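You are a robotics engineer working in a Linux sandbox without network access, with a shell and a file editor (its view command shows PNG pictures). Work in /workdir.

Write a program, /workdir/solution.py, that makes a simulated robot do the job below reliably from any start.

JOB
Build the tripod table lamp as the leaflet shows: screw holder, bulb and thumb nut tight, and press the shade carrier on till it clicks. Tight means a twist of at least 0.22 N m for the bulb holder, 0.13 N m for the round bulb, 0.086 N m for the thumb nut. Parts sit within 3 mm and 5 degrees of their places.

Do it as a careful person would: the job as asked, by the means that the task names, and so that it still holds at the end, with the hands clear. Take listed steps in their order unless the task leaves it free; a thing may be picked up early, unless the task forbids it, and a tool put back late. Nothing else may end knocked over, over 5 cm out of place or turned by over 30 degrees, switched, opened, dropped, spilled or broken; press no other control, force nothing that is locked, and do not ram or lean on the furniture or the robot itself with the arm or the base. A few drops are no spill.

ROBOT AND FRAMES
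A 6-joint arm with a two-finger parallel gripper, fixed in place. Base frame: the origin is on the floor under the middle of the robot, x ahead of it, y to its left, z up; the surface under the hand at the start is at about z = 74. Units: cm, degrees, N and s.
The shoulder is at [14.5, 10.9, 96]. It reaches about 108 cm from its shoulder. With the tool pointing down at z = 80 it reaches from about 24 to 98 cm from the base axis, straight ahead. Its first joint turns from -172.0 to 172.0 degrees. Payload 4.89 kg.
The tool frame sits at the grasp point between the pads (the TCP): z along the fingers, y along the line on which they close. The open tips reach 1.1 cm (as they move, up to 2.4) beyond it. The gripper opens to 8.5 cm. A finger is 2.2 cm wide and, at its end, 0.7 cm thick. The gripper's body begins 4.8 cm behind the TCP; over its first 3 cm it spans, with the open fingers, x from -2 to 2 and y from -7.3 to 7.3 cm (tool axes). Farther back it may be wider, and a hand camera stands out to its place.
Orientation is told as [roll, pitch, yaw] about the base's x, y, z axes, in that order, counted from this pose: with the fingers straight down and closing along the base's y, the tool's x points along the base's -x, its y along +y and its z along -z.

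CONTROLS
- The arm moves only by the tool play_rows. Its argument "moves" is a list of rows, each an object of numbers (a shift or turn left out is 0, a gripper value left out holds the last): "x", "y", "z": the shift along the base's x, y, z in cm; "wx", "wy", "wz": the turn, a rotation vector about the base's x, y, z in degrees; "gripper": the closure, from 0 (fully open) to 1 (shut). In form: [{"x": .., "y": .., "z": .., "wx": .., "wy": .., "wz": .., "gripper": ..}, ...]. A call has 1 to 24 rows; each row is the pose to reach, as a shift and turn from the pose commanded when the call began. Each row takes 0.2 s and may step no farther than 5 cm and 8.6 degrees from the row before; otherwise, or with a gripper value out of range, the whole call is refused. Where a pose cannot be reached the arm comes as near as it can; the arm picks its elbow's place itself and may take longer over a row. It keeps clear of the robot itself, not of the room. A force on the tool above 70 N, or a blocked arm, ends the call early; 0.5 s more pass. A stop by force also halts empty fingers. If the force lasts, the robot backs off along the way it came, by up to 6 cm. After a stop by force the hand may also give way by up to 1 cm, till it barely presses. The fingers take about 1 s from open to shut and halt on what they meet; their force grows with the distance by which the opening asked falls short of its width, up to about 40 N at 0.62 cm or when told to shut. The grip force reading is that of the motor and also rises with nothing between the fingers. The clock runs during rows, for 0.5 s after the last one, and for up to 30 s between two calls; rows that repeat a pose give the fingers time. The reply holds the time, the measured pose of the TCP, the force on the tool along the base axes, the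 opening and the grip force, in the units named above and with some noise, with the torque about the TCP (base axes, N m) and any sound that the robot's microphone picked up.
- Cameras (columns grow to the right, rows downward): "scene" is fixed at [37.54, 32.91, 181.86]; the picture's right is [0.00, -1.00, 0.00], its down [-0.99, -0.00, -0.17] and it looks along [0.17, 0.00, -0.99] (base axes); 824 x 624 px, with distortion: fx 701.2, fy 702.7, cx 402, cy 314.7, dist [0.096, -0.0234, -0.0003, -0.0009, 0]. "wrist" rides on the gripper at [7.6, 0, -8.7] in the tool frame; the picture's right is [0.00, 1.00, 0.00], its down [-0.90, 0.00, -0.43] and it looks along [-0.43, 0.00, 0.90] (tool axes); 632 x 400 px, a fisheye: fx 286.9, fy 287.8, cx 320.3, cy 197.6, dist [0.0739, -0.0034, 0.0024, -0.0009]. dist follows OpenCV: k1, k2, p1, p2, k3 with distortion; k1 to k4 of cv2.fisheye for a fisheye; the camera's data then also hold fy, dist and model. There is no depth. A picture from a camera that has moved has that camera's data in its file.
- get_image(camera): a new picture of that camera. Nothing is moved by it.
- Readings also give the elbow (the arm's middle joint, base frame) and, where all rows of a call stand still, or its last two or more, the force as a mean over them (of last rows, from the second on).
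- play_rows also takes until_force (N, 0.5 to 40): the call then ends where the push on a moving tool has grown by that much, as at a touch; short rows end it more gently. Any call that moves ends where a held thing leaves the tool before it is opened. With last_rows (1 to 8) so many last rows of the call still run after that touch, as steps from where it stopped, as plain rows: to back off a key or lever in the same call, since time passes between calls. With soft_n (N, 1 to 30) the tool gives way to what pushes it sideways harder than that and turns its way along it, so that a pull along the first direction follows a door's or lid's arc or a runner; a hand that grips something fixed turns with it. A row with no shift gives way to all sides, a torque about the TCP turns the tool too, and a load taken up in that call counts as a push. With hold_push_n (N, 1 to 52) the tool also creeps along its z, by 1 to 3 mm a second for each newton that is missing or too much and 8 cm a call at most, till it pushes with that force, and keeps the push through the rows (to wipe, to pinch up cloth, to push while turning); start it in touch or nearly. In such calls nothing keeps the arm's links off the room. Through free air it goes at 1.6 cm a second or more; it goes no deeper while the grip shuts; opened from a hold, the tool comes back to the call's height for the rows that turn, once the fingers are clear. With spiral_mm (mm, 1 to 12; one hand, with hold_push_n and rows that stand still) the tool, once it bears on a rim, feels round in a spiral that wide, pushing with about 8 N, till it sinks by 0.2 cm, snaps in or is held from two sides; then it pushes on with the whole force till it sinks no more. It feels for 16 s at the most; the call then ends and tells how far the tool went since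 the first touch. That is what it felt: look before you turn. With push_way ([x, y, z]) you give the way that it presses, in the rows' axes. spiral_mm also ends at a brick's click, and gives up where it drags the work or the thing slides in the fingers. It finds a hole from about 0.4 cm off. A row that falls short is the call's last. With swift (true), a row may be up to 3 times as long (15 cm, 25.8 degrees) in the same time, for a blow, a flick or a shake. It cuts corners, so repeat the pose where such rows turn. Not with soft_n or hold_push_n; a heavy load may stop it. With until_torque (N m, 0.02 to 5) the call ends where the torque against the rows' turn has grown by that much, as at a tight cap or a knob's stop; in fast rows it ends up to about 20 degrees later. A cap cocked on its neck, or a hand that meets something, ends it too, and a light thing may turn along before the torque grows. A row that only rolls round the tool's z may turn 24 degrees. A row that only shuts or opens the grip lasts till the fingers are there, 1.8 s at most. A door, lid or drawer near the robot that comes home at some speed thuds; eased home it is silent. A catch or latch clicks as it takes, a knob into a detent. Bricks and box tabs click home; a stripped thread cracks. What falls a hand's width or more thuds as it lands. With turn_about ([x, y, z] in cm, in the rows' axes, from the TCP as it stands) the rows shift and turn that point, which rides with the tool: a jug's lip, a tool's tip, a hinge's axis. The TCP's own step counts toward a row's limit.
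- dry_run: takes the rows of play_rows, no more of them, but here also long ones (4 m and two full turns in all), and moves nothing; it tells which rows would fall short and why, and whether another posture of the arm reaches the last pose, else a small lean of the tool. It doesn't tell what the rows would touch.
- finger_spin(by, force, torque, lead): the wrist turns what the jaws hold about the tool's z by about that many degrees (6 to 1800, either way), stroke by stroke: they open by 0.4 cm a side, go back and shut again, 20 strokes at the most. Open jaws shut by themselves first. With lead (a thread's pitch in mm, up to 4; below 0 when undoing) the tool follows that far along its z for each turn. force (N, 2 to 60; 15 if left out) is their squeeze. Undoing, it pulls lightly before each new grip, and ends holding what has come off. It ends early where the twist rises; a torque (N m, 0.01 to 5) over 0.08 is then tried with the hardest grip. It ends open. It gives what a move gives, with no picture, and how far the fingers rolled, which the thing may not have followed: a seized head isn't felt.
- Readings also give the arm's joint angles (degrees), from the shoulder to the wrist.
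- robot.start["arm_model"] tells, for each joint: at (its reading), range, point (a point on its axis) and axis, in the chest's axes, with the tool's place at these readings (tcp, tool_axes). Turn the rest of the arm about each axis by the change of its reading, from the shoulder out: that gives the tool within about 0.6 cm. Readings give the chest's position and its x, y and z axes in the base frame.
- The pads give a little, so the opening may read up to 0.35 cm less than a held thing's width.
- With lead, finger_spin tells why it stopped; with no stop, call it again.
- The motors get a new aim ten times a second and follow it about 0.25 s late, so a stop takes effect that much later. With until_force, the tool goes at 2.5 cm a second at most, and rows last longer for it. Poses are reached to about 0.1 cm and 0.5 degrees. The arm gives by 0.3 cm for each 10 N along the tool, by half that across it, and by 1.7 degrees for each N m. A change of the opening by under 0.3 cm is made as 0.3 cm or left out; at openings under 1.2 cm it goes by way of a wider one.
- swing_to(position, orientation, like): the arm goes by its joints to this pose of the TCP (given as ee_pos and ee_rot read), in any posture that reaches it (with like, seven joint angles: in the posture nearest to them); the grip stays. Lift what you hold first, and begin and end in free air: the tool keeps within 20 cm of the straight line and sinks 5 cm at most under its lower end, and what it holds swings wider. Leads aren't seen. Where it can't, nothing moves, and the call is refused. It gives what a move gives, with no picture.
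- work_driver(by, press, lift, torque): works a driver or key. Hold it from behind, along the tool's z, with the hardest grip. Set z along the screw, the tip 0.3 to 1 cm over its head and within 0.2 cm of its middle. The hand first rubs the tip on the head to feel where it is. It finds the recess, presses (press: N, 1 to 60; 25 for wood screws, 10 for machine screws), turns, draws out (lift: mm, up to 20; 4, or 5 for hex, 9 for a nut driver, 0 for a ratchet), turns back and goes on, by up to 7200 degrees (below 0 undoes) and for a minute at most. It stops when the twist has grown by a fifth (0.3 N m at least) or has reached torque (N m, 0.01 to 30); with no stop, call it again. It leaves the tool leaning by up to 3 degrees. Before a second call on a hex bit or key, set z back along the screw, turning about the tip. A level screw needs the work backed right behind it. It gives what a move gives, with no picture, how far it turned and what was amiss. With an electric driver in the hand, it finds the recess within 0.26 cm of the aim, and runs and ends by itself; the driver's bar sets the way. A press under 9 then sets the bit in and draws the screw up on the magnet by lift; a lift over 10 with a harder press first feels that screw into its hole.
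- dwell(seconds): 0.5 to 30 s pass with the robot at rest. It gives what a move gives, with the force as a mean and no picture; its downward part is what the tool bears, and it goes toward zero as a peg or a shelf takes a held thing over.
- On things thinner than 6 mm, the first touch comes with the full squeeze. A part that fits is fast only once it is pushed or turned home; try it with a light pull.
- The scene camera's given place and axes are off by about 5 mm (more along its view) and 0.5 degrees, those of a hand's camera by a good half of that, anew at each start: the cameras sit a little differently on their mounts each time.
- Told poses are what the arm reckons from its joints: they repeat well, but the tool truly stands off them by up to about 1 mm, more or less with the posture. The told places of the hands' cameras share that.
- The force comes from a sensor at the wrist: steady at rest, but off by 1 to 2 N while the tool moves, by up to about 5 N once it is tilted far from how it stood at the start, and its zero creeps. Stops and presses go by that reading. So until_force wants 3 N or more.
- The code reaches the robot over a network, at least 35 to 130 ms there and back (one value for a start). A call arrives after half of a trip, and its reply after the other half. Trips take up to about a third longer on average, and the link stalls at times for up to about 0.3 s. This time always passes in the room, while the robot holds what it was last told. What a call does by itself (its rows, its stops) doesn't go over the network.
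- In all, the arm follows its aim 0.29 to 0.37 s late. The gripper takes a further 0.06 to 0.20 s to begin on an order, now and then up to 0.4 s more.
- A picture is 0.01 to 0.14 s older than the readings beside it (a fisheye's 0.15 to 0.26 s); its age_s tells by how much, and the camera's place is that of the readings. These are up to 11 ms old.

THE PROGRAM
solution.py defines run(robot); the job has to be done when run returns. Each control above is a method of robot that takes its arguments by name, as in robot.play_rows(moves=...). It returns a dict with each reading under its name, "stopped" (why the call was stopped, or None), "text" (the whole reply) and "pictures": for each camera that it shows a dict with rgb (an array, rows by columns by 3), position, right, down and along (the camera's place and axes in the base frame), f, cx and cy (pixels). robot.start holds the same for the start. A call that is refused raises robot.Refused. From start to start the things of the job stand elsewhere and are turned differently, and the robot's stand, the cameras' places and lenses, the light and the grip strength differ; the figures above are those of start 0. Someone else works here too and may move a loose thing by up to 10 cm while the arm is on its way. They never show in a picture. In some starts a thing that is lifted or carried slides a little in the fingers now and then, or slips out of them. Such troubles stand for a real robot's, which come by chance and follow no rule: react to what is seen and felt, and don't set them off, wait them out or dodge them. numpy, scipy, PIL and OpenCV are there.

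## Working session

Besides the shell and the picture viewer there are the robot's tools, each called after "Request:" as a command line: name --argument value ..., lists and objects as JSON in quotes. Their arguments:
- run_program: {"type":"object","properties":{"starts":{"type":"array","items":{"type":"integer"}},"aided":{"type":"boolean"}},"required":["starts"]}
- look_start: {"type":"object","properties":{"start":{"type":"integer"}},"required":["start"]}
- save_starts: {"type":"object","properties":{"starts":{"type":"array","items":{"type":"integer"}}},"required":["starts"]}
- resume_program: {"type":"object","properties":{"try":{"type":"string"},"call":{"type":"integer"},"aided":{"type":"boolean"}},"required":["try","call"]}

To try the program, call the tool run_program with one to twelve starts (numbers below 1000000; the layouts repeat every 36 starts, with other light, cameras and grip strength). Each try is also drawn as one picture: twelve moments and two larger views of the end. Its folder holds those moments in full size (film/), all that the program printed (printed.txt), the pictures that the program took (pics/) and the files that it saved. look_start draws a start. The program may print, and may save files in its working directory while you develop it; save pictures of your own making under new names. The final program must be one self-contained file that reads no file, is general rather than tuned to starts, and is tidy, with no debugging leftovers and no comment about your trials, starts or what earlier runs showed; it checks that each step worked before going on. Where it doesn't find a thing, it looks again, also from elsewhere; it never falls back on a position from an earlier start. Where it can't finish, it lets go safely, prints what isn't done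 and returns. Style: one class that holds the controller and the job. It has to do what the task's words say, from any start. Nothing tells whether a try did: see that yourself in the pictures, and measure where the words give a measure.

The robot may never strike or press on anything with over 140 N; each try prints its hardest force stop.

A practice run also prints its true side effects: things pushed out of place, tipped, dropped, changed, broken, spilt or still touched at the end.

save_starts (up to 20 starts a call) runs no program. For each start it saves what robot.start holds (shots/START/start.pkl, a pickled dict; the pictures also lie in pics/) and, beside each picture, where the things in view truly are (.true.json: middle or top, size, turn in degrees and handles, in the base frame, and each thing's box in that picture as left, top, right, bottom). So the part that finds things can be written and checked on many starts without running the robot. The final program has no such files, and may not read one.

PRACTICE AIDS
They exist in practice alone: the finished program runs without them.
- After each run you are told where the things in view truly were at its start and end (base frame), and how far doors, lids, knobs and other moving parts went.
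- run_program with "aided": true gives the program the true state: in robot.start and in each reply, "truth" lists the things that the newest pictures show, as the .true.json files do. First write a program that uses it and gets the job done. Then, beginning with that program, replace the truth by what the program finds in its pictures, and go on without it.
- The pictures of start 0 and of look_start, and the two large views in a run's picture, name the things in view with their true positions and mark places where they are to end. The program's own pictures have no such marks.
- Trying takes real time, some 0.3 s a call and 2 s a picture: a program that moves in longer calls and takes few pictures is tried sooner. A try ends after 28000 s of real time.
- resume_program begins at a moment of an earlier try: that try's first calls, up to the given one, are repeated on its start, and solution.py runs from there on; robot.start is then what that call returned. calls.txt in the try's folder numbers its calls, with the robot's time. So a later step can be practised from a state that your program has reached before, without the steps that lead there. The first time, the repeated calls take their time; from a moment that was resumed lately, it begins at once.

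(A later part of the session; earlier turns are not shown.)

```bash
        results = []
        for foot in proposals("foot", colour_slices(views, self.level), self.level, 3):
            for view in views:
                aim(view, self.mount, 0.8)
            near = best_views(foot, views, 10)
            if len(near) > 2:
                face_sockets(foot, near)
                change = adjust([(foot, near, *resting_slack(foot))], (1.5, 1.2, 0.8, 0.5, 0.3, 0.2), (), MOUNT_SLACK)
                results.append((score(foot, near), change))
        merit, change = max(results, key=lambda result: result[0], default=(0, None))
        if merit < FOUND:
            raise RuntimeError("the foot wasn't found")
        self.mount = self.mount @ change
        for view in views:
            aim(view, self.mount, 0.4)

    def calibrate(self, views):
        """Corrects the camera's mount and the table's height from close views of the foot."""
        foot = self.one("foot")
        spot, azimuth = foot["pose"][:3, 3] + 4 * Z, bearing(foot["pose"][:3, 3] - self.arm["base"])
        close = []
        for roll, tilt, side in ((-100, 15, 0), (-60, 30, -35), (0, 25, 0), (0, -8, 0), (60, 30, 35), (100, 15, 0), (155, 50, 0)):
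            rot = leaning(azimuth + side, tilt, roll)
            poses = [frame(rot, spot - rot @ (CAMERA_PLACE + unit([-0.25, 0, 0.97]) * far)) for far in (22, 26, 30, 35)]
            close += self.tour([pose for pose in poses if self.room([(pose, self.gap)], self.things) > 2.5][:1])
        fits = [(foot, close + best_views(foot, views, 5), *resting_slack(foot, level=0.06))]
        fits += [(thing, best_views(thing, views + close, 8), *resting_slack(thing)) for thing in self.all("leg") + self.all("hub")]
        change = adjust(fits, (0.6, 0.4, 0.3, 0.2, 0.15, 0.12), self.things, MOUNT_SLACK)
        if len(close) < 3 or min(agreement(foot, view, self.things)[0] for view in close) < FOUND:
            raise RuntimeError("the foot isn't where it was seen")
        self.mount, self.calibrated = self.mount @ change, True
        for view in views + close:
            aim(view, self.mount)
        for thing in self.others(foot):
            adjust([(thing, best_views(thing, views + close, 5), *resting_slack(thing))], (0.4, 0.25, 0.15), self.things)

    def find_parts(self, views):
        """Checks the known parts against new views and searches for those that are missing."""
        loose = [thing for thing in self.others(self.held, *self.built) if thing["kind"] != "foot"]
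        slices = functools.lru_cache(maxsize=None)(lambda: colour_slices(views, self.level))
        for foot in self.all("foot"):
            if not self.refit(foot, best_views(foot, views, 5)):
                found = detect("foot", 1, views, slices(), self.level, [])
                if not found:
                    raise RuntimeError("the foot wasn't found again")
                change = wrap(bearing(found[0]["pose"][:3, 0]) - bearing(foot["pose"][:3, 0]), 120)
                self.shift_lamp(frame(turn(Z, change) @ foot["pose"][:3, :3], found[0]["pose"][:3, 3]))
        gone = [thing for thing in loose if not self.rests(thing) or not self.refit(thing, best_views(thing, views, 5))]
        self.things = self.others(*gone)
        for kind, count in KIT.items():
            if len(self.all(kind)) < count:
                self.things += detect(kind, count - len(self.all(kind)), views, slices(), self.level, self.others(self.held))

    def rests(self, thing):
        return (placed_spheres(thing)[:, 2].min() - self.level) < 1.0

    def shift_lamp(self, pose):
        """Gives the foot a new pose, and all that is built on it too."""
        foot = self.one("foot")
        change = pose @ inverse(foot["pose"])
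        for thing in [foot] + self.built:
            thing["pose"] = change @ thing["pose"]

    def refit(self, thing, views, slack=None):
        """Measures a thing's pose anew; False, with the pose unchanged, if the views don't show it there."""
        trial, others = dict(thing), self.others(thing)
        about, free = resting_slack(trial, 0.5, 0.08 * (thing["kind"] == "foot"))
        adjust([(trial, views, about, free if slack is None else slack)], (0.5, 0.35, 0.25, 0.15, 0.12), others)
        if score(trial, views, others) < FOUND:
            return False
        if thing["kind"] == "foot":
            self.shift_lamp(trial["pose"])
        thing["pose"] = trial["pose"]
        return True

    def measure_hold(self, view):
        """Measures how the held part sits in the fingers, also if it has slid there."""
        thing, others = self.held, self.others(self.held)
        pads = self.tool @ frame(pos=Z * (finger_reach(self.gap) - 0.8))
        trials = []
        for x, z, tilt in [(0, 0, 0), *itertools.product((0, -0.5, 0.5), (0, 0.5), (0, -8, 8))]:
            trial = part(thing["kind"], pads @ twist((x, 0, z, 0, tilt, 0)) @ inverse(pads) @ thing["pose"])
            slack = (0.4, 0.05, 0.3, 0.5, 6, 0.5) if trials else (0.1, 0.05, 0.06, 0.4, 1, 0.4)
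            adjust([(trial, [view], pads, slack)], (0.35, 0.25, 0.15, 0.12), others)
            trials.append((agreement(trial, view, others)[0] + 0.1 * (not trials), trial["pose"]))
            if trials[0][0] > 0.75:
                break
        merit, pose = max(trials, key=lambda trial: trial[0])
        if merit > FOUND:
            thing["pose"], self.hold["pose"] = pose, inverse(pose) @ self.tool

    # ------------------------------------------------------------ handling

    def pick(self, thing, hold, lift=4.0):
        """Looks at a part from close by, grips it and lifts it."""
        if abs(self.gap - hold["opening"]) > 0.3:
            self.set_gap(hold["opening"])
        self.go(backed(thing["pose"] @ hold["pose"], 6))
        if not self.refit(thing, [self.look()]):
            raise RuntimeError(f"the {thing['kind']} isn't where it was")
        tool = thing["pose"] @ hold["pose"]
        self.line(backed(tool, 2.5))
        if not self.line(tool, 0.4, until_force=6):
            self.line(backed(tool, 6))
            raise RuntimeError(f"the fingers met something on the way to the {thing['kind']}")
        self.settle(tool)
        self.set_gap(hold["width"] - 0.5 if thing["kind"] == "bulb" else 0)
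        if not -0.4 < self.gap - hold["width"] < 0.3:
            self.let_go(hold["opening"])
            raise RuntimeError(f"the fingers missed the {thing['kind']}")
        offset = (inverse(self.tool) @ tool)[:3, 3] * [1, 0, 1]
        self.held, self.hold = thing, dict(hold, pose=hold["pose"] @ frame(pos=-offset), gap=self.gap, rest=thing["pose"])
        self.line(shifted(self.tool, lift * Z), 1.0)

    def let_go(self, gap, back=6.0):
        self.held = None
        self.set_gap(gap)
        self.line(backed(self.tool, back), 1.0)

    def set_down(self, goal):
        """Puts the held part on the table."""
        thing = self.held
        self.go(shifted(goal @ self.hold["pose"], 4 * Z))
        self.measure_hold(self.look())
        tool = goal @ self.hold["pose"]
        self.line(shifted(tool, 0.8 * Z), 1.0)
        self.line(shifted(tool, -0.4 * Z), 0.15, until_force=4)
        self.let_go(self.hold["width"] + 1.2)
        thing["pose"] = goal
        if not self.refit(thing, [self.look()]):
            raise RuntimeError(f"the {thing['kind']} didn't stay where it was put")

    def spots(self, start, radius, things, reach=(40, 78)):
        """Places on the table with so much free room round them, nearest to `start` first."""
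        cells = grid(1.0, self.level + 1)[::2, ::2][ndimage.distance_transform_edt(self.table)[::2, ::2] > radius]
        ranges = np.linalg.norm((cells - self.arm["base"])[:, :2], axis=1)
        cells = cells[(ranges > reach[0]) & (ranges < reach[1])].astype(float)
        for thing in things:
            cells = cells[cdist(cells[:, :2], placed_spheres(thing)[:, :2]).min(1) > radius + 0.5] if len(cells) else cells
        return cells[np.argsort(np.linalg.norm((cells - start)[:, :2], axis=1))] * [1, 1, 0] + Z * start[2]

    def next_goals(self, thing):
        """Where a part's final hold has to take it, as far as that is settled: a lying bulb goes into its stand."""
        if thing["kind"] == "bulb" and lies(thing):
            return [self.one("stand")["pose"] @ pose for pose in seat_poses("bulb", STAND_SEAT)], STAND_SEAT[3][0]
        return (), 0

    def relay(self, thing):
        """Moves a part to a place from where it can be taken with a final hold."""
        rest = self.hold["rest"] if thing is self.held else thing["pose"]
        others = self.others(thing)
        holds = [self.hold] if thing is self.held else [
            hold for hold in grasps(thing, False) if self.pick_room(thing, hold, others) > 0.15]
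        middle, radius = centre(part(thing["kind"], rest)), max(part_box(thing["kind"])[1][:2 + lies(part("", rest))])
        spots = [middle, *self.spots(middle, radius + 2.5, others)[::2][:150]]
        options = sorted((np.linalg.norm(spot - middle) / 12 + abs(yaw) / 90, i, yaw)
                         for i, spot in enumerate(spots) for yaw in (0, 25, -25, 55, -55, 90, -90, 135, -135, 180))
        for _, i, yaw in options if holds else ():
            moved_part = part(thing["kind"], frame(turn(Z, yaw), spots[i]) @ shifted(rest, -middle))
            if self.clearance(placed_spheres(moved_part), others) > 1.0 and self.plan(
                    moved_part, grasps(moved_part, True), *self.next_goals(moved_part), others, 0.9):
                choice = self.plan(thing, holds, [moved_part["pose"]], 4)
                if choice:
                    if thing is not self.held:
                        self.pick(thing, choice[0])
                    return self.set_down(moved_part["pose"])
        raise RuntimeError(f"the {thing['kind']} can't be reached")

    def make_ready(self, thing):
        """Sees to it that a part can be taken with a final hold."""
        if thing is self.held:
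            return
        if not self.plan(thing, grasps(thing, True), *self.next_goals(thing)):
            self.relay(thing)
        if thing["kind"] == "bulb" and lies(thing):
            self.insert(thing, STAND_SEAT)
            self.release(thing)

    def seat_plan(self, thing, seat, base_pose, things=None, least=0.15):
        """The hold and the pose on its base for a part, or None."""
        taken = [apply(inverse(self.one("foot")["pose"]), leg["pose"][:3, 3]) for leg in self.built]
        poses = seat_poses(thing["kind"], seat, taken)
        holds = [self.hold] if thing is self.held else grasps(thing, True)
        choice = self.plan(thing, holds, [base_pose @ pose for pose in poses], seat[3][0], things, least)
        return choice and (choice[0], poses[choice[1]])

    def insert(self, thing, seat):
        """Takes a part and sets it into or onto its base; the fingers still hold it afterwards."""
        base, entry = self.one(seat[0]), seat[2]
        choice = self.seat_plan(thing, seat, base["pose"])
        if not choice:
            if thing is self.held:
                self.relay(thing)
            raise RuntimeError(f"there is no room to fit the {thing['kind']}")
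        hold, pose = choice
        if thing is not self.held:
            self.pick(thing, hold)
        aside = unit(base["pose"][:3, :3] @ pose[:3, 3] * [1, 1, 0]) * 1.2 if thing["kind"] == "leg" else 0
        self.go(shifted(base["pose"] @ pose @ self.hold["pose"], seat[3][0] * Z + aside))
        for i, lift in enumerate(seat[3]):
            if i:
                self.settle(shifted(base["pose"] @ pose @ self.hold["pose"], seat[3][0] * Z))
                self.line(shifted(base["pose"] @ pose @ self.hold["pose"], lift * Z), 0.4, until_force=5)
            view = self.look()
            self.measure_base(base, view)
            self.measure_hold(view)
        goal = base["pose"] @ pose
        self.line(shifted(goal @ self.hold["pose"], lift * Z))
        rim = self.probe(goal, 0.5 * X, entry) if entry < 0.5 else entry
        for offset in search_offsets(0.14):
            if self.probe(goal, offset, entry) < rim - 0.6 * entry:
                return
        raise RuntimeError(f"the {thing['kind']} doesn't go on")

    def probe(self, goal, offset, entry):
        """Lowers the held part onto a goal, a little aside, till it touches; returns its height over the goal."""
        tool = shifted(goal @ self.hold["pose"], offset)
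        if self.tool[2, 3] < tool[2, 3] + entry + 0.4:
            self.line(shifted(self.tool, Z * (tool[2, 3] + entry + 0.5 - self.tool[2, 3])), 0.5)
        self.settle(shifted(tool, (entry + 0.5) * Z))
        self.line(shifted(self.tool, -(entry + 1.2) * Z), 0.15, until_force=5)
        return self.tool[2, 3] - tool[2, 3]

    def measure_base(self, base, view):
        """Measures where the lamp stands, then the part on it that takes the next one."""
        foot = self.one("foot")
        if base["kind"] != "stand" and agreement(foot, view, self.things)[1] > 40 and not self.refit(foot, [view]):
            raise RuntimeError("the foot isn't where it was")
        if base is not foot:
            slack = (0.15, 0.15, 0.03, 0, 0, 0) if base["kind"] != "carrier" else (0.1, 0.1, 0.03, 0.5, 0.5, 3)
            if not self.refit(base, [view], slack) and base["kind"] == "stand":
                raise RuntimeError("the stand isn't where it was")

    def release(self, thing):
        """Opens the fingers, backs off and checks that the part has stayed in place."""
        self.let_go(self.hold["width"] + (0.8 if thing["kind"] == "leg" else 1.5))
        if not self.refit(thing, [self.look()], (0.15, 0.15, 0.1, 1.5, 1.5, 2)):
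            raise RuntimeError(f"the {thing['kind']} didn't stay in place")

    # ------------------------------------------------------------ the lamp's place

    def lamp_at(self, pose):
        """Copies of the foot and all that is built on it, with the foot at this pose."""
        foot = self.one("foot")
        return [part(thing["kind"], pose @ inverse(foot["pose"]) @ thing["pose"]) for thing in [foot] + self.built]

    def move_foot(self, suits, yaws):
        """Moves and turns the foot, as little as can be, to a pose that `suits` accepts."""
        foot = self.one("foot")
        start, loose = foot["pose"], self.others(foot, *self.built)
        if suits(start):
            return
        options = []
        for spot in [start[:3, 3], *self.spots(start[:3, 3], 9.5, loose, (48, 80))]:
            way = np.linspace(start[:3, 3], spot, 12)[1:]
            sweep = np.vstack([placed_spheres(foot) + np.r_[step - start[:3, 3], 0] for step in way])
            lift = 1.3 if spot is start[:3, 3] or self.clearance(sweep[sweep[:, 2] < self.level + 2], loose) > 0 else 7.5
            if lift < 2 or self.clearance(sweep + [0, 0, 7, 0], loose) > 0.5:
                cost = np.linalg.norm(spot - start[:3, 3]) / 8 + 3 * (lift > 2)
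                options += [(cost + abs(yaw) / 120, lift, frame(turn(Z, yaw) @ start[:3, :3], spot)) for yaw in yaws]
        for _, lift, pose in sorted(options, key=lambda option: option[0]):
            choice = suits(pose) and self.plan(foot, grasps(foot, True), [pose], lift, loose)
            if choice and self.carry_foot(choice[0], pose, lift):
                return
        raise RuntimeError("there is no good place for the lamp")

    def carry_foot(self, hold, pose, lift):
        """Lifts the foot by its rod and sets it down at a pose; False if the wrist can't turn that way."""
        foot = self.one("foot")
        start = foot["pose"]
        joints = [arm_joints(self.arm, shifted(tool, lift * Z)) for tool in straight(start @ hold["pose"], pose @ hold["pose"], 3)]
        if any(q is None for q in joints) or abs(np.diff(joints, axis=0)).max(initial=0) > 30:
            return False
        try:
            self.pick(foot, hold, lift)
            start, before = self.hold["rest"], [thing["pose"] for thing in self.built]
            try:
                self.line(shifted(pose @ self.hold["pose"], lift * Z), 1.5)
                self.line(pose @ self.hold["pose"], 0.5)
            finally:
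                for thing, old in zip(self.built, before):
                    thing["pose"] = pose @ inverse(start) @ old
                foot["pose"] = pose
        finally:
            if self.held is foot:
                self.let_go(hold["opening"])
        if not self.refit(foot, [self.look()]):
            raise RuntimeError("the foot isn't where it was put")
        return True

    def site_suits(self, pose):
        """Whether all remaining parts can be fetched and fitted with the foot at this pose."""
        spot = pose[:3, 3]
        if not 50 < np.linalg.norm((spot - self.arm["base"])[:2]) < 77:
            return False
        if self.clearance(np.array([[*(spot + Z * height), 10.5] for height in (20, 27, 34)]), []) < AMPLE:
            return False
        lamp = self.lamp_at(pose)
        things = self.others(self.one("foot"), *self.built) + lamp
        for kind in STACK:
            loose = [thing for thing in self.all(kind) if not self.is_built(thing)]
            if loose:
                base = next((thing for thing in lamp if thing["kind"] == SEATS[kind][0]), None)
                choice = base and self.seat_plan(loose[0], SEATS[kind], base["pose"], things)
                if not choice:
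                    return False
                lamp.append(part(kind, shifted(base["pose"] @ choice[1], -SEATS[kind][4] * Z)))
                things = [thing for thing in things if thing is not loose[0]] + lamp[-1:]
        return True

    # ------------------------------------------------------------ the steps

    def fit_leg(self):
        legs = [leg for leg in self.all("leg") if not self.is_built(leg)]
        if not legs:
            raise RuntimeError("a leg wasn't found")
        leg = max(legs, key=lambda leg: (leg is self.held, bool(self.plan(leg, grasps(leg, True)))))
        self.make_ready(leg)
        if leg is not self.held:
            loose = self.others(self.one("foot"), *self.built)
            self.move_foot(lambda pose: self.seat_plan(leg, SEATS["leg"], pose, loose + self.lamp_at(pose)),
                           [0, *(sign * yaw for yaw in range(20, 180, 20) for sign in (1, -1))])
        self.insert(leg, SEATS["leg"])
        self.release(leg)
        self.built.append(leg)

    def choose_site(self):
        for kind in STACK:
            self.make_ready(self.one(kind))
        self.move_foot(self.site_suits, [0])

    def fit(self, kind):
        thing = self.one(kind)
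        if not self.is_built(thing):
            self.make_ready(thing)
            self.insert(thing, SEATS[kind])
            if kind not in THREADS:
                self.release(thing)
            self.held = None
            self.built.append(thing)
        if kind in THREADS:
            self.screw(thing)
        elif kind == "carrier":
            self.press(thing)

    def screw(self, thing):
        """Spins a part down its thread, then tightens it to its twist."""
        kind = thing["kind"]
        pitch, tight = THREADS[kind]
        for _ in range(6):
            self.read(self.robot.finger_spin(by=1800, lead=pitch, torque=0.07, force=15))
            if self.reply["stopped"]:
                break
        if "twist" not in (self.reply["stopped"] or ""):
            raise RuntimeError(f"the {kind} doesn't screw on ({self.reply['stopped']})")
        thing["pose"] = shifted(thing["pose"], -SEATS[kind][4] * Z)
        self.tighten(thing, tight)
        self.let_go(ROUND_GRIPS[kind][0] + 1.5)

    def twist_felt(self):
        readings = []
        for _ in range(2):
            self.pause()
            readings.append(self.reply["ft_torque"][2])
        return np.mean(readings)

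    def tighten(self, thing, tight):
        width = ROUND_GRIPS[thing["kind"]][0]
        for _ in range(3):
            self.set_gap(width + 1.0)
            self.line(self.tool @ frame(turn(Z, -40 - self.joints[5])))
            self.set_gap(width - 0.6 if thing["kind"] == "bulb" else 0)
            if abs(self.gap - width) > 0.4:
                break
            idle = self.twist_felt()
            for _ in range(40):
                self.line(self.tool @ frame(turn(Z, 3)))
                if self.reply["ft_torque"][2] - idle > tight and self.twist_felt() - idle > tight:
                    return
        raise RuntimeError(f"the {thing['kind']} doesn't get tight")

    def press(self, carrier):
        """Presses on the carrier's saddle with both finger tips till it clicks."""
        self.set_gap(1.0)
        holds = [grasp(leaning(azimuth, 0), Z * (SADDLE_TOP + 0.3), 1.0) for azimuth in (0, 90, 180, 270)]
        choice = self.plan(carrier, holds)
        if not choice:
            raise RuntimeError("there is no room to press the carrier")
        tool = frame(turn(Z, bearing(carrier["pose"][:3, 0])), apply(carrier["pose"], Z * SADDLE_TOP)) @ shifted(choice[0]["pose"], -Z * SADDLE_TOP)
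        self.go(backed(tool, 5))
        self.line(tool, 0.5, until_force=5)
        idle, clicked = self.reply["wrist_force"][2], False
        while not clicked and self.reply["wrist_force"][2] - idle < 40 and self.tool[2, 3] > tool[2, 3] - 2.5:
            self.line(shifted(self.tool, -0.2 * Z))
            clicked = "snap" in str(self.reply.get("heard"))
        self.line(backed(tool, 5), 1.0)
        if not clicked:
            raise RuntimeError("the carrier doesn't click on")
        holder = self.one("holder")
        carrier["pose"] = frame(turn(Z, bearing(carrier["pose"][:3, 0])), holder["pose"][:3, 3] + 0.4 * Z)

    def attempt(self, step):
        """Runs a step; after a failure it looks over the table again and tries anew."""
        for tries in range(5):
            try:
                if tries and step != self.survey:
                    self.survey()
                step()
                return True
            except (RuntimeError, self.robot.Refused) as trouble:
                print(f"Trouble: {trouble}.")
        return False

    def withdraw(self):
        """Puts down what the hand holds and lifts it clear of the table."""
        if self.held:
            self.set_down(self.hold["rest"])
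        self.go(self.lookout(bearing(self.tool[:3, 3] - self.arm["base"]), 48, 0, 38))

    def build(self):
        steps = [("finding the parts", self.survey), *((f"leg {n}", self.fit_leg) for n in (1, 2, 3)),
                 ("placing the foot", self.choose_site), *((kind, functools.partial(self.fit, kind)) for kind in STACK)]
        while steps and self.attempt(steps[0][1]):
            steps.pop(0)
        try:
            self.withdraw()
        except (RuntimeError, self.robot.Refused) as trouble:
            print(f"Trouble: {trouble}.")
        print("Not done: " + ", ".join(name for name, _ in steps) + "." if steps else "The lamp is built.")


def run(robot):
    LampBuilder(robot).build()
EOF
python3 - <<'EOF'
s=open('/workdir/src/c_vision.py').read()
s=s.replace("FOUND = 0.42\n","FOUND = 0.42\nCAMERA_PLACE, MOUNT_SLACK = np.array([7.6, 0, -8.7]), (0.5, 0.5, 0.5, 0.4, 0.4, 0.4)\n")
open('/workdir/src/c_vision.py','w').write(s)
EOF
cat > tmp/x_dev.py <<'EOF'


import pickle, time, traceback
np.set_printoptions(precision=2,suppress=True,linewidth=170)
NAMES={'lamp foot':'foot','lamp leg':'leg','lamp hub':'hub','drum shade':'shade','bulb holder':'holder','round bulb':'bulb','shade carrier':'carrier','thumb nut':'nut','bulb stand':'stand'}
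MID={'foot':8.1,'leg':0,'hub':1,'holder':1.78,'stand':1,'bulb':3.35,'carrier':5.98,'shade':5.29,'nut':1.2}
class Spy:
    def __init__(s,robot,dev): s.r=robot; s.dev=dev; s.start=robot.start; s.Refused=robot.Refused; s.n=0
    def __getattr__(s,k):
        f=getattr(s.r,k)
        def g(**kw):
            s.n+=1; r=f(**kw)
            if k=='get_image': s.dev.pic=r['pictures']['wrist']; s.dev.truth=r.get('truth') or []
            odd={a:b for a,b in r.items() if a not in('text','t','ee_pos','ee_rot','wrist_force','ft_torque','finger_gap','grip_force','joint angles','elbow',"joints allow a turn about the tool's z of",'chest position','chest axes','pictures','truth','mean force') and b}
            if odd and not (list(odd)==['stopped'] and 'until_force' in kw and 'left' not in odd['stopped']): print(f'      [{s.n}] {k} {odd} gap {r.get("finger_gap")}')
            return r
        return g
class Dev(LampBuilder):
    def __init__(s,robot):
        s.truth=[]; s.shots=[]; s.depth=0; s.t0=time.time(); super().__init__(Spy(robot,s))
    def err(s,t):
        c=[u for u in s.truth if NAMES.get(u['name'])==t['kind']]
        if not c: return ''
        p=apply(t['pose'],[0,0,MID[t['kind']]]); u=min(c,key=lambda u:np.linalg.norm(p-u['centre']))
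        return f"err {p-u['centre']} tilt {angle(t['pose'][:3,2],Z):.1f}/{u['tilt']}"
    def log(s,*a): print('  '*s.depth+f'[{s.robot.n} {s.reply["t"]:.0f}s]',*a)
    def state(s):
        idx=lambda t:[i for i,u in enumerate(s.things) if u is t][0]
        return dict(things=[dict(t) for t in s.things],built=[idx(t) for t in s.built],held=idx(s.held) if s.held else None,hold=dict(s.hold) if s.hold else None,mount=s.mount,colour=s.colour,calibrated=s.calibrated,level=s.level)
    def look(s):
        v=super().look(); p=dict(s.pic); p.update(tool=s.tool,gap=s.gap,truth=s.truth,name=str(len(s.shots)),call=s.robot.n,state=s.state()); s.shots.append(p); v['name']=p['name']; return v
    def chart(s,views):
        super().chart(views); s.charted=(s.field.astype(np.float16),s.table)
    def refit(s,t,views,slack=None):
        old=t['pose']; ok=super().refit(t,views,slack)
        s.log('refit',t['kind'],[v['name'] for v in views],'OK' if ok else 'NO','%.2f'%score(t,views,s.others(t)),'moved',difference(old,t['pose']),s.err(t)); return ok
    def measure_hold(s,view):
        old=s.hold['pose']; a=agreement(s.held,view,s.others(s.held)); super().measure_hold(view)
        s.log('hold',s.held['kind'],view['name'],'%.2f -> %.2f (%d)'%(a[0],*agreement(s.held,view,s.others(s.held))),'in tool',difference(inverse(old),inverse(s.hold['pose'])),s.err(s.held))
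    def probe(s,goal,offset,entry):
        h=super().probe(goal,offset,entry); s.log('probe',offset[:2],'h %.2f of %.2f'%(h,entry),'F',s.reply['wrist_force']); return h
    def twist_felt(s):
        m=super().twist_felt(); s.log('twist %.3f q6 %.0f'%(m,s.joints[5])); return m
    def pick(s,t,hold,lift=4.0):
        s.log('pick',t['kind'],t['pose'][:3,3],'cost %.2f'%hold['cost'],'q',arm_joints(s.arm,t['pose']@hold['pose']).round()); super().pick(t,hold,lift); s.log('held gap',s.gap,'F',s.reply['wrist_force'])
    def report(s):
        for t in s.things: print('    ',t['kind'],centre(t),s.err(t))
        print('     mount',difference(frame(),s.mount))
    def save(s):
        pickle.dump(s.shots,open('shots.pkl','wb')); pickle.dump(dict(s.state(),charted=getattr(s,'charted',None),arm=s.arm,tool=s.tool,joints=s.joints,gap=s.gap),open('state.pkl','wb'))
def traced(name):
    def f(s,*a,**k):
        s.log(name,*[x['kind'] if isinstance(x,dict) and 'kind' in x else x for x in a if isinstance(x,(str,float)) or isinstance(x,dict) and 'kind' in x]); s.depth+=1
        try:
            r=getattr(LampBuilder,name)(s,*a,**k)
            if name=='survey': s.report()
            return r
        finally: s.depth-=1
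    setattr(Dev,name,f)
for n in 'survey calibrate relay fit_leg choose_site fit screw tighten press carry_foot set_down withdraw insert'.split(): traced(n)
def run(robot):
    d=Dev(robot)
    try: MAIN(d)
    except Exception: print(traceback.format_exc())
    finally: d.save(); print('real %.0f s'%(time.time()-d.t0))
def MAIN(d): d.build()
EOF
cat > mk.sh <<'EOF'
#!/bin/bash
# ./mk.sh [dev [extra files]] : builds solution.py
cd /workdir; S="src/a_base.py src/b_shapes.py src/c_vision.py src/d_arm.py src/e_grasps.py src/f_job.py"
if [ "$1" = dev ]; then shift; cat $S tmp/x_dev.py "$@" > solution.py; else cat $S > solution.py; fi
python3 -m py_compile solution.py && wc -l solution.py
EOF
chmod +x mk.sh; cat > tmp/x2.py <<'EOF'
def MAIN(d): d.attempt(d.survey)
EOF
./mk.sh dev tmp/x2.py
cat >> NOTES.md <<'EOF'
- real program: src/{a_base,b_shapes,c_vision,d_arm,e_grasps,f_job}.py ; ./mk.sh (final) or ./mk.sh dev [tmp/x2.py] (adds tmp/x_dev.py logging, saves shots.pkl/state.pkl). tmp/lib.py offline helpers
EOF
```

```text
1646 solution.py
```

Request:
run_program --starts '[10]' --aided true

```text
start 10: the program ran to its end; ended at 112 s after 56 calls; force stops 0; side effects: none; picture: runs/027_start10/film.png
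truly, at the start (base frame, cm): lamp foot middle [17.7, 70.2, 82.1], turned -156.0 degrees; lamp leg middle [53.6, 62.8, 74.7], turned -11.0 degrees; lamp leg middle [56.0, 49.9, 74.7], turned -50.0 degrees; lamp leg middle [67.1, 48.1, 74.7], turned -44.0 degrees; lamp hub middle [45.1, 51.6, 75.0], turned -43.0 degrees; drum shade middle [28.9, 91.7, 79.3], turned 39.0 degrees; bulb holder middle [29.3, 60.2, 75.8], turned 146.0 degrees; round bulb middle [43.6, 34.6, 75.5], turned -154.0 degrees; shade carrier middle [38.3, 39.6, 75.8], turned -27.0 degrees; thumb nut middle [35.8, 79.2, 75.2], turned -76.0 degrees
truly, at the end (base frame, cm): lamp foot middle [17.7, 70.2, 82.1], turned -156.0 degrees; lamp leg middle [53.6, 62.8, 74.7], turned -11.0 degrees; lamp leg middle [56.0, 49.9, 74.7], turned -50.0 degrees; lamp leg middle [67.1, 48.1, 74.7], turned -44.0 degrees; lamp hub middle [45.1, 51.6, 75.0], turned -43.0 degrees; drum shade middle [28.9, 91.7, 79.3], turned 39.0 degrees; bulb holder middle [29.3, 60.2, 75.8], turned 146.0 degrees; round bulb middle [43.6, 34.6, 75.5], turned -154.0 degrees; shade carrier middle [38.3, 39.6, 75.8], turned -27.0 degrees; thumb nut middle [35.8, 79.2, 75.2], turned -76.0 degrees
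[0 0s] survey
  [34 62s] calibrate
     foot [17.61 70.2  82.05] err [-0.09  0.   -0.08] tilt 0.0/0
     shade [28.77 91.72 79.38] err [-0.13  0.02 -0.01] tilt 0.0/0
     leg [53.57 62.8  74.73] err [-0.03 -0.    0.03] tilt 90.0/90
     leg [67.03 48.07 74.73] err [-0.07 -0.03  0.03] tilt 90.0/90
     leg [55.94 49.95 74.73] err [-0.06  0.05  0.03] tilt 90.0/90
     hub [44.98 51.54 75.  ] err [-0.12 -0.06  0.  ] tilt 0.0/0
     holder [29.15 60.21 75.75] err [-0.15  0.01 -0.02] tilt 0.0/0
     bulb [43.56 34.71 75.46] err [-0.05  0.08 -0.05] tilt 71.3/73
     stand [56.81 36.4  75.  ] 
     carrier [38.18 39.56 75.82] err [-0.11 -0.02  0.02] tilt 101.3/101
     nut [35.62 79.14 75.25] err [-0.18 -0.06  0.  ] tilt 0.0/0
     mount [-0.11  0.12 -0.16 -0.08  0.12  0.07]
real 81 s
```

```bash
cd /workdir && ./mk.sh dev
```

```text
1645 solution.py
```

Request:
run_program --starts '[10]' --aided true

```text
start 10: the program ran to its end; ended at 367 s after 174 calls; force stops 0; side effects: none; picture: runs/028_start10/film.png
truly, at the start (base frame, cm): lamp foot middle [17.7, 70.2, 82.1], turned -156.0 degrees; lamp leg middle [53.6, 62.8, 74.7], turned -11.0 degrees; lamp leg middle [56.0, 49.9, 74.7], turned -50.0 degrees; lamp leg middle [67.1, 48.1, 74.7], turned -44.0 degrees; lamp hub middle [45.1, 51.6, 75.0], turned -43.0 degrees; drum shade middle [28.9, 91.7, 79.3], turned 39.0 degrees; bulb holder middle [29.3, 60.2, 75.8], turned 146.0 degrees; round bulb middle [43.6, 34.6, 75.5], turned -154.0 degrees; shade carrier middle [38.3, 39.6, 75.8], turned -27.0 degrees; thumb nut middle [35.8, 79.2, 75.2], turned -76.0 degrees
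truly, at the end (base frame, cm): lamp foot middle [17.4, 70.1, 82.1], turned -94.0 degrees; lamp leg middle [19.3, 72.9, 81.6], turned -124.0 degrees; lamp leg middle [19.0, 67.2, 81.6], turned 116.0 degrees; lamp leg middle [14.0, 70.3, 81.6], turned -4.0 degrees; lamp hub middle [45.1, 51.6, 75.0], turned -43.0 degrees; drum shade middle [28.9, 91.7, 79.3], turned 39.0 degrees; bulb holder middle [29.3, 60.2, 75.8], turned 146.0 degrees; round bulb middle [43.6, 34.6, 75.5], turned -154.0 degrees; shade carrier middle [38.3, 39.6, 75.8], turned -27.0 degrees; thumb nut middle [35.8, 79.2, 75.2], turned -76.0 degrees
 0.0, -13.8]
    [141 276s] refit foot ['26'] OK 0.93 moved [-0.06 -0.07 -0.12  0.    0.   -2.75] err [-0.09  0.   -0.05] tilt 0.0/0
  [141 276s] insert leg
    [141 276s] pick leg [55.94 49.97 74.73] cost 0.30 q [ 29.  44. 104. 174.  74. 151.]
    [146 292s] refit leg ['27'] OK 0.90 moved [ 0.03 -0.07  0.   -0.   -0.    0.12] err [-0.03  0.    0.03] tilt 90.0/90
    [153 303s] held gap 1.2 F [-1.4, -0.8, 1.2]
    [157 314s] refit foot ['28'] OK 0.73 moved [0.12 0.15 0.1  0.   0.   0.39] err [0.03 0.15 0.04] tilt 0.0/0
    [157 314s] hold leg 28 0.70 -> 0.89 (78) in tool [ 0.16  0.02  0.03 -0.06 -0.95  0.1 ] err [ 0.04 -0.01  0.  ] tilt 0.9/180
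      [161] play_rows {'stopped': "stopped in row 14: the force on the tool changed by as much as was asked; the commanded pose now lies on the row's line, as far along as the tool got", 'stopped in row 14': "the force on the tool changed by as much as was asked; the commanded pose now lies on the row's line, as far along as the tool got"} gap 1.2
    [161 321s] probe [0. 0.] h 0.23 of 1.30 F [0.1, 0.5, 3.6]
  [165 326s] refit leg ['29'] OK 0.67 moved [ 0.17  0.05 -0.2  -1.45  1.97  0.04] err [0.12 0.08 0.09] tilt 2.1/179
[165 326s] choose_site
  [165 326s] relay bulb
Trouble: the bulb can't be reached.
[165 326s] survey
      [167] play_rows {'out of reach, approached as far as the arm can': "row 2 (row 2: the arm would meet the robot's body; short by 1.6 cm and 0.0 degrees)"} gap 8.47
Trouble: a move ended short (out of reach).
[167 359s] survey
      [169] play_rows {'out of reach, approached as far as the arm can': "row 1 (row 1: the arm would meet the robot's body; short by 3.0 cm and 0.0 degrees)"} gap 8.47
Trouble: a move ended short (out of reach).
[169 361s] survey
      [171] play_rows {'out of reach, approached as far as the arm can': "row 1 (row 1: the arm would meet the robot's body; short by 3.0 cm and 0.0 degrees)"} gap 8.47
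Trouble: a move ended short (out of reach).
[171 364s] survey
      [173] play_rows {'out of reach, approached as far as the arm can': "row 1 (row 1: the arm would meet the robot's body; short by 3.0 cm and 0.0 degrees)"} gap 8.47
Trouble: a move ended short (out of reach).
[173 366s] withdraw
      [174] play_rows {'out of reach, approached as far as the arm can': "row 1 (row 1: the arm would meet the robot's body; short by 3.0 cm and 0.0 degrees)"} gap 8.47
Trouble: a move ended short (out of reach).
Not done: placing the foot, hub, holder, bulb, carrier, shade, nut.
real 329 s
```

```bash
cd /workdir && ls && ls runs | tail -8 && wc -l src/*.py tmp/x_dev.py
```

```text
__pycache__
build.py
mk.sh
pics
runs
shots
solution.py
src
start0
tmp
024_start25
024_start28
024_start34
025_start10
026_start0
026_start10
027_start10
028_start10
   82 src/a_base.py
  205 src/b_shapes.py
  335 src/c_vision.py
  141 src/d_arm.py
  116 src/e_grasps.py
  700 src/f_job.py
   66 tmp/x_dev.py
 1645 total
```

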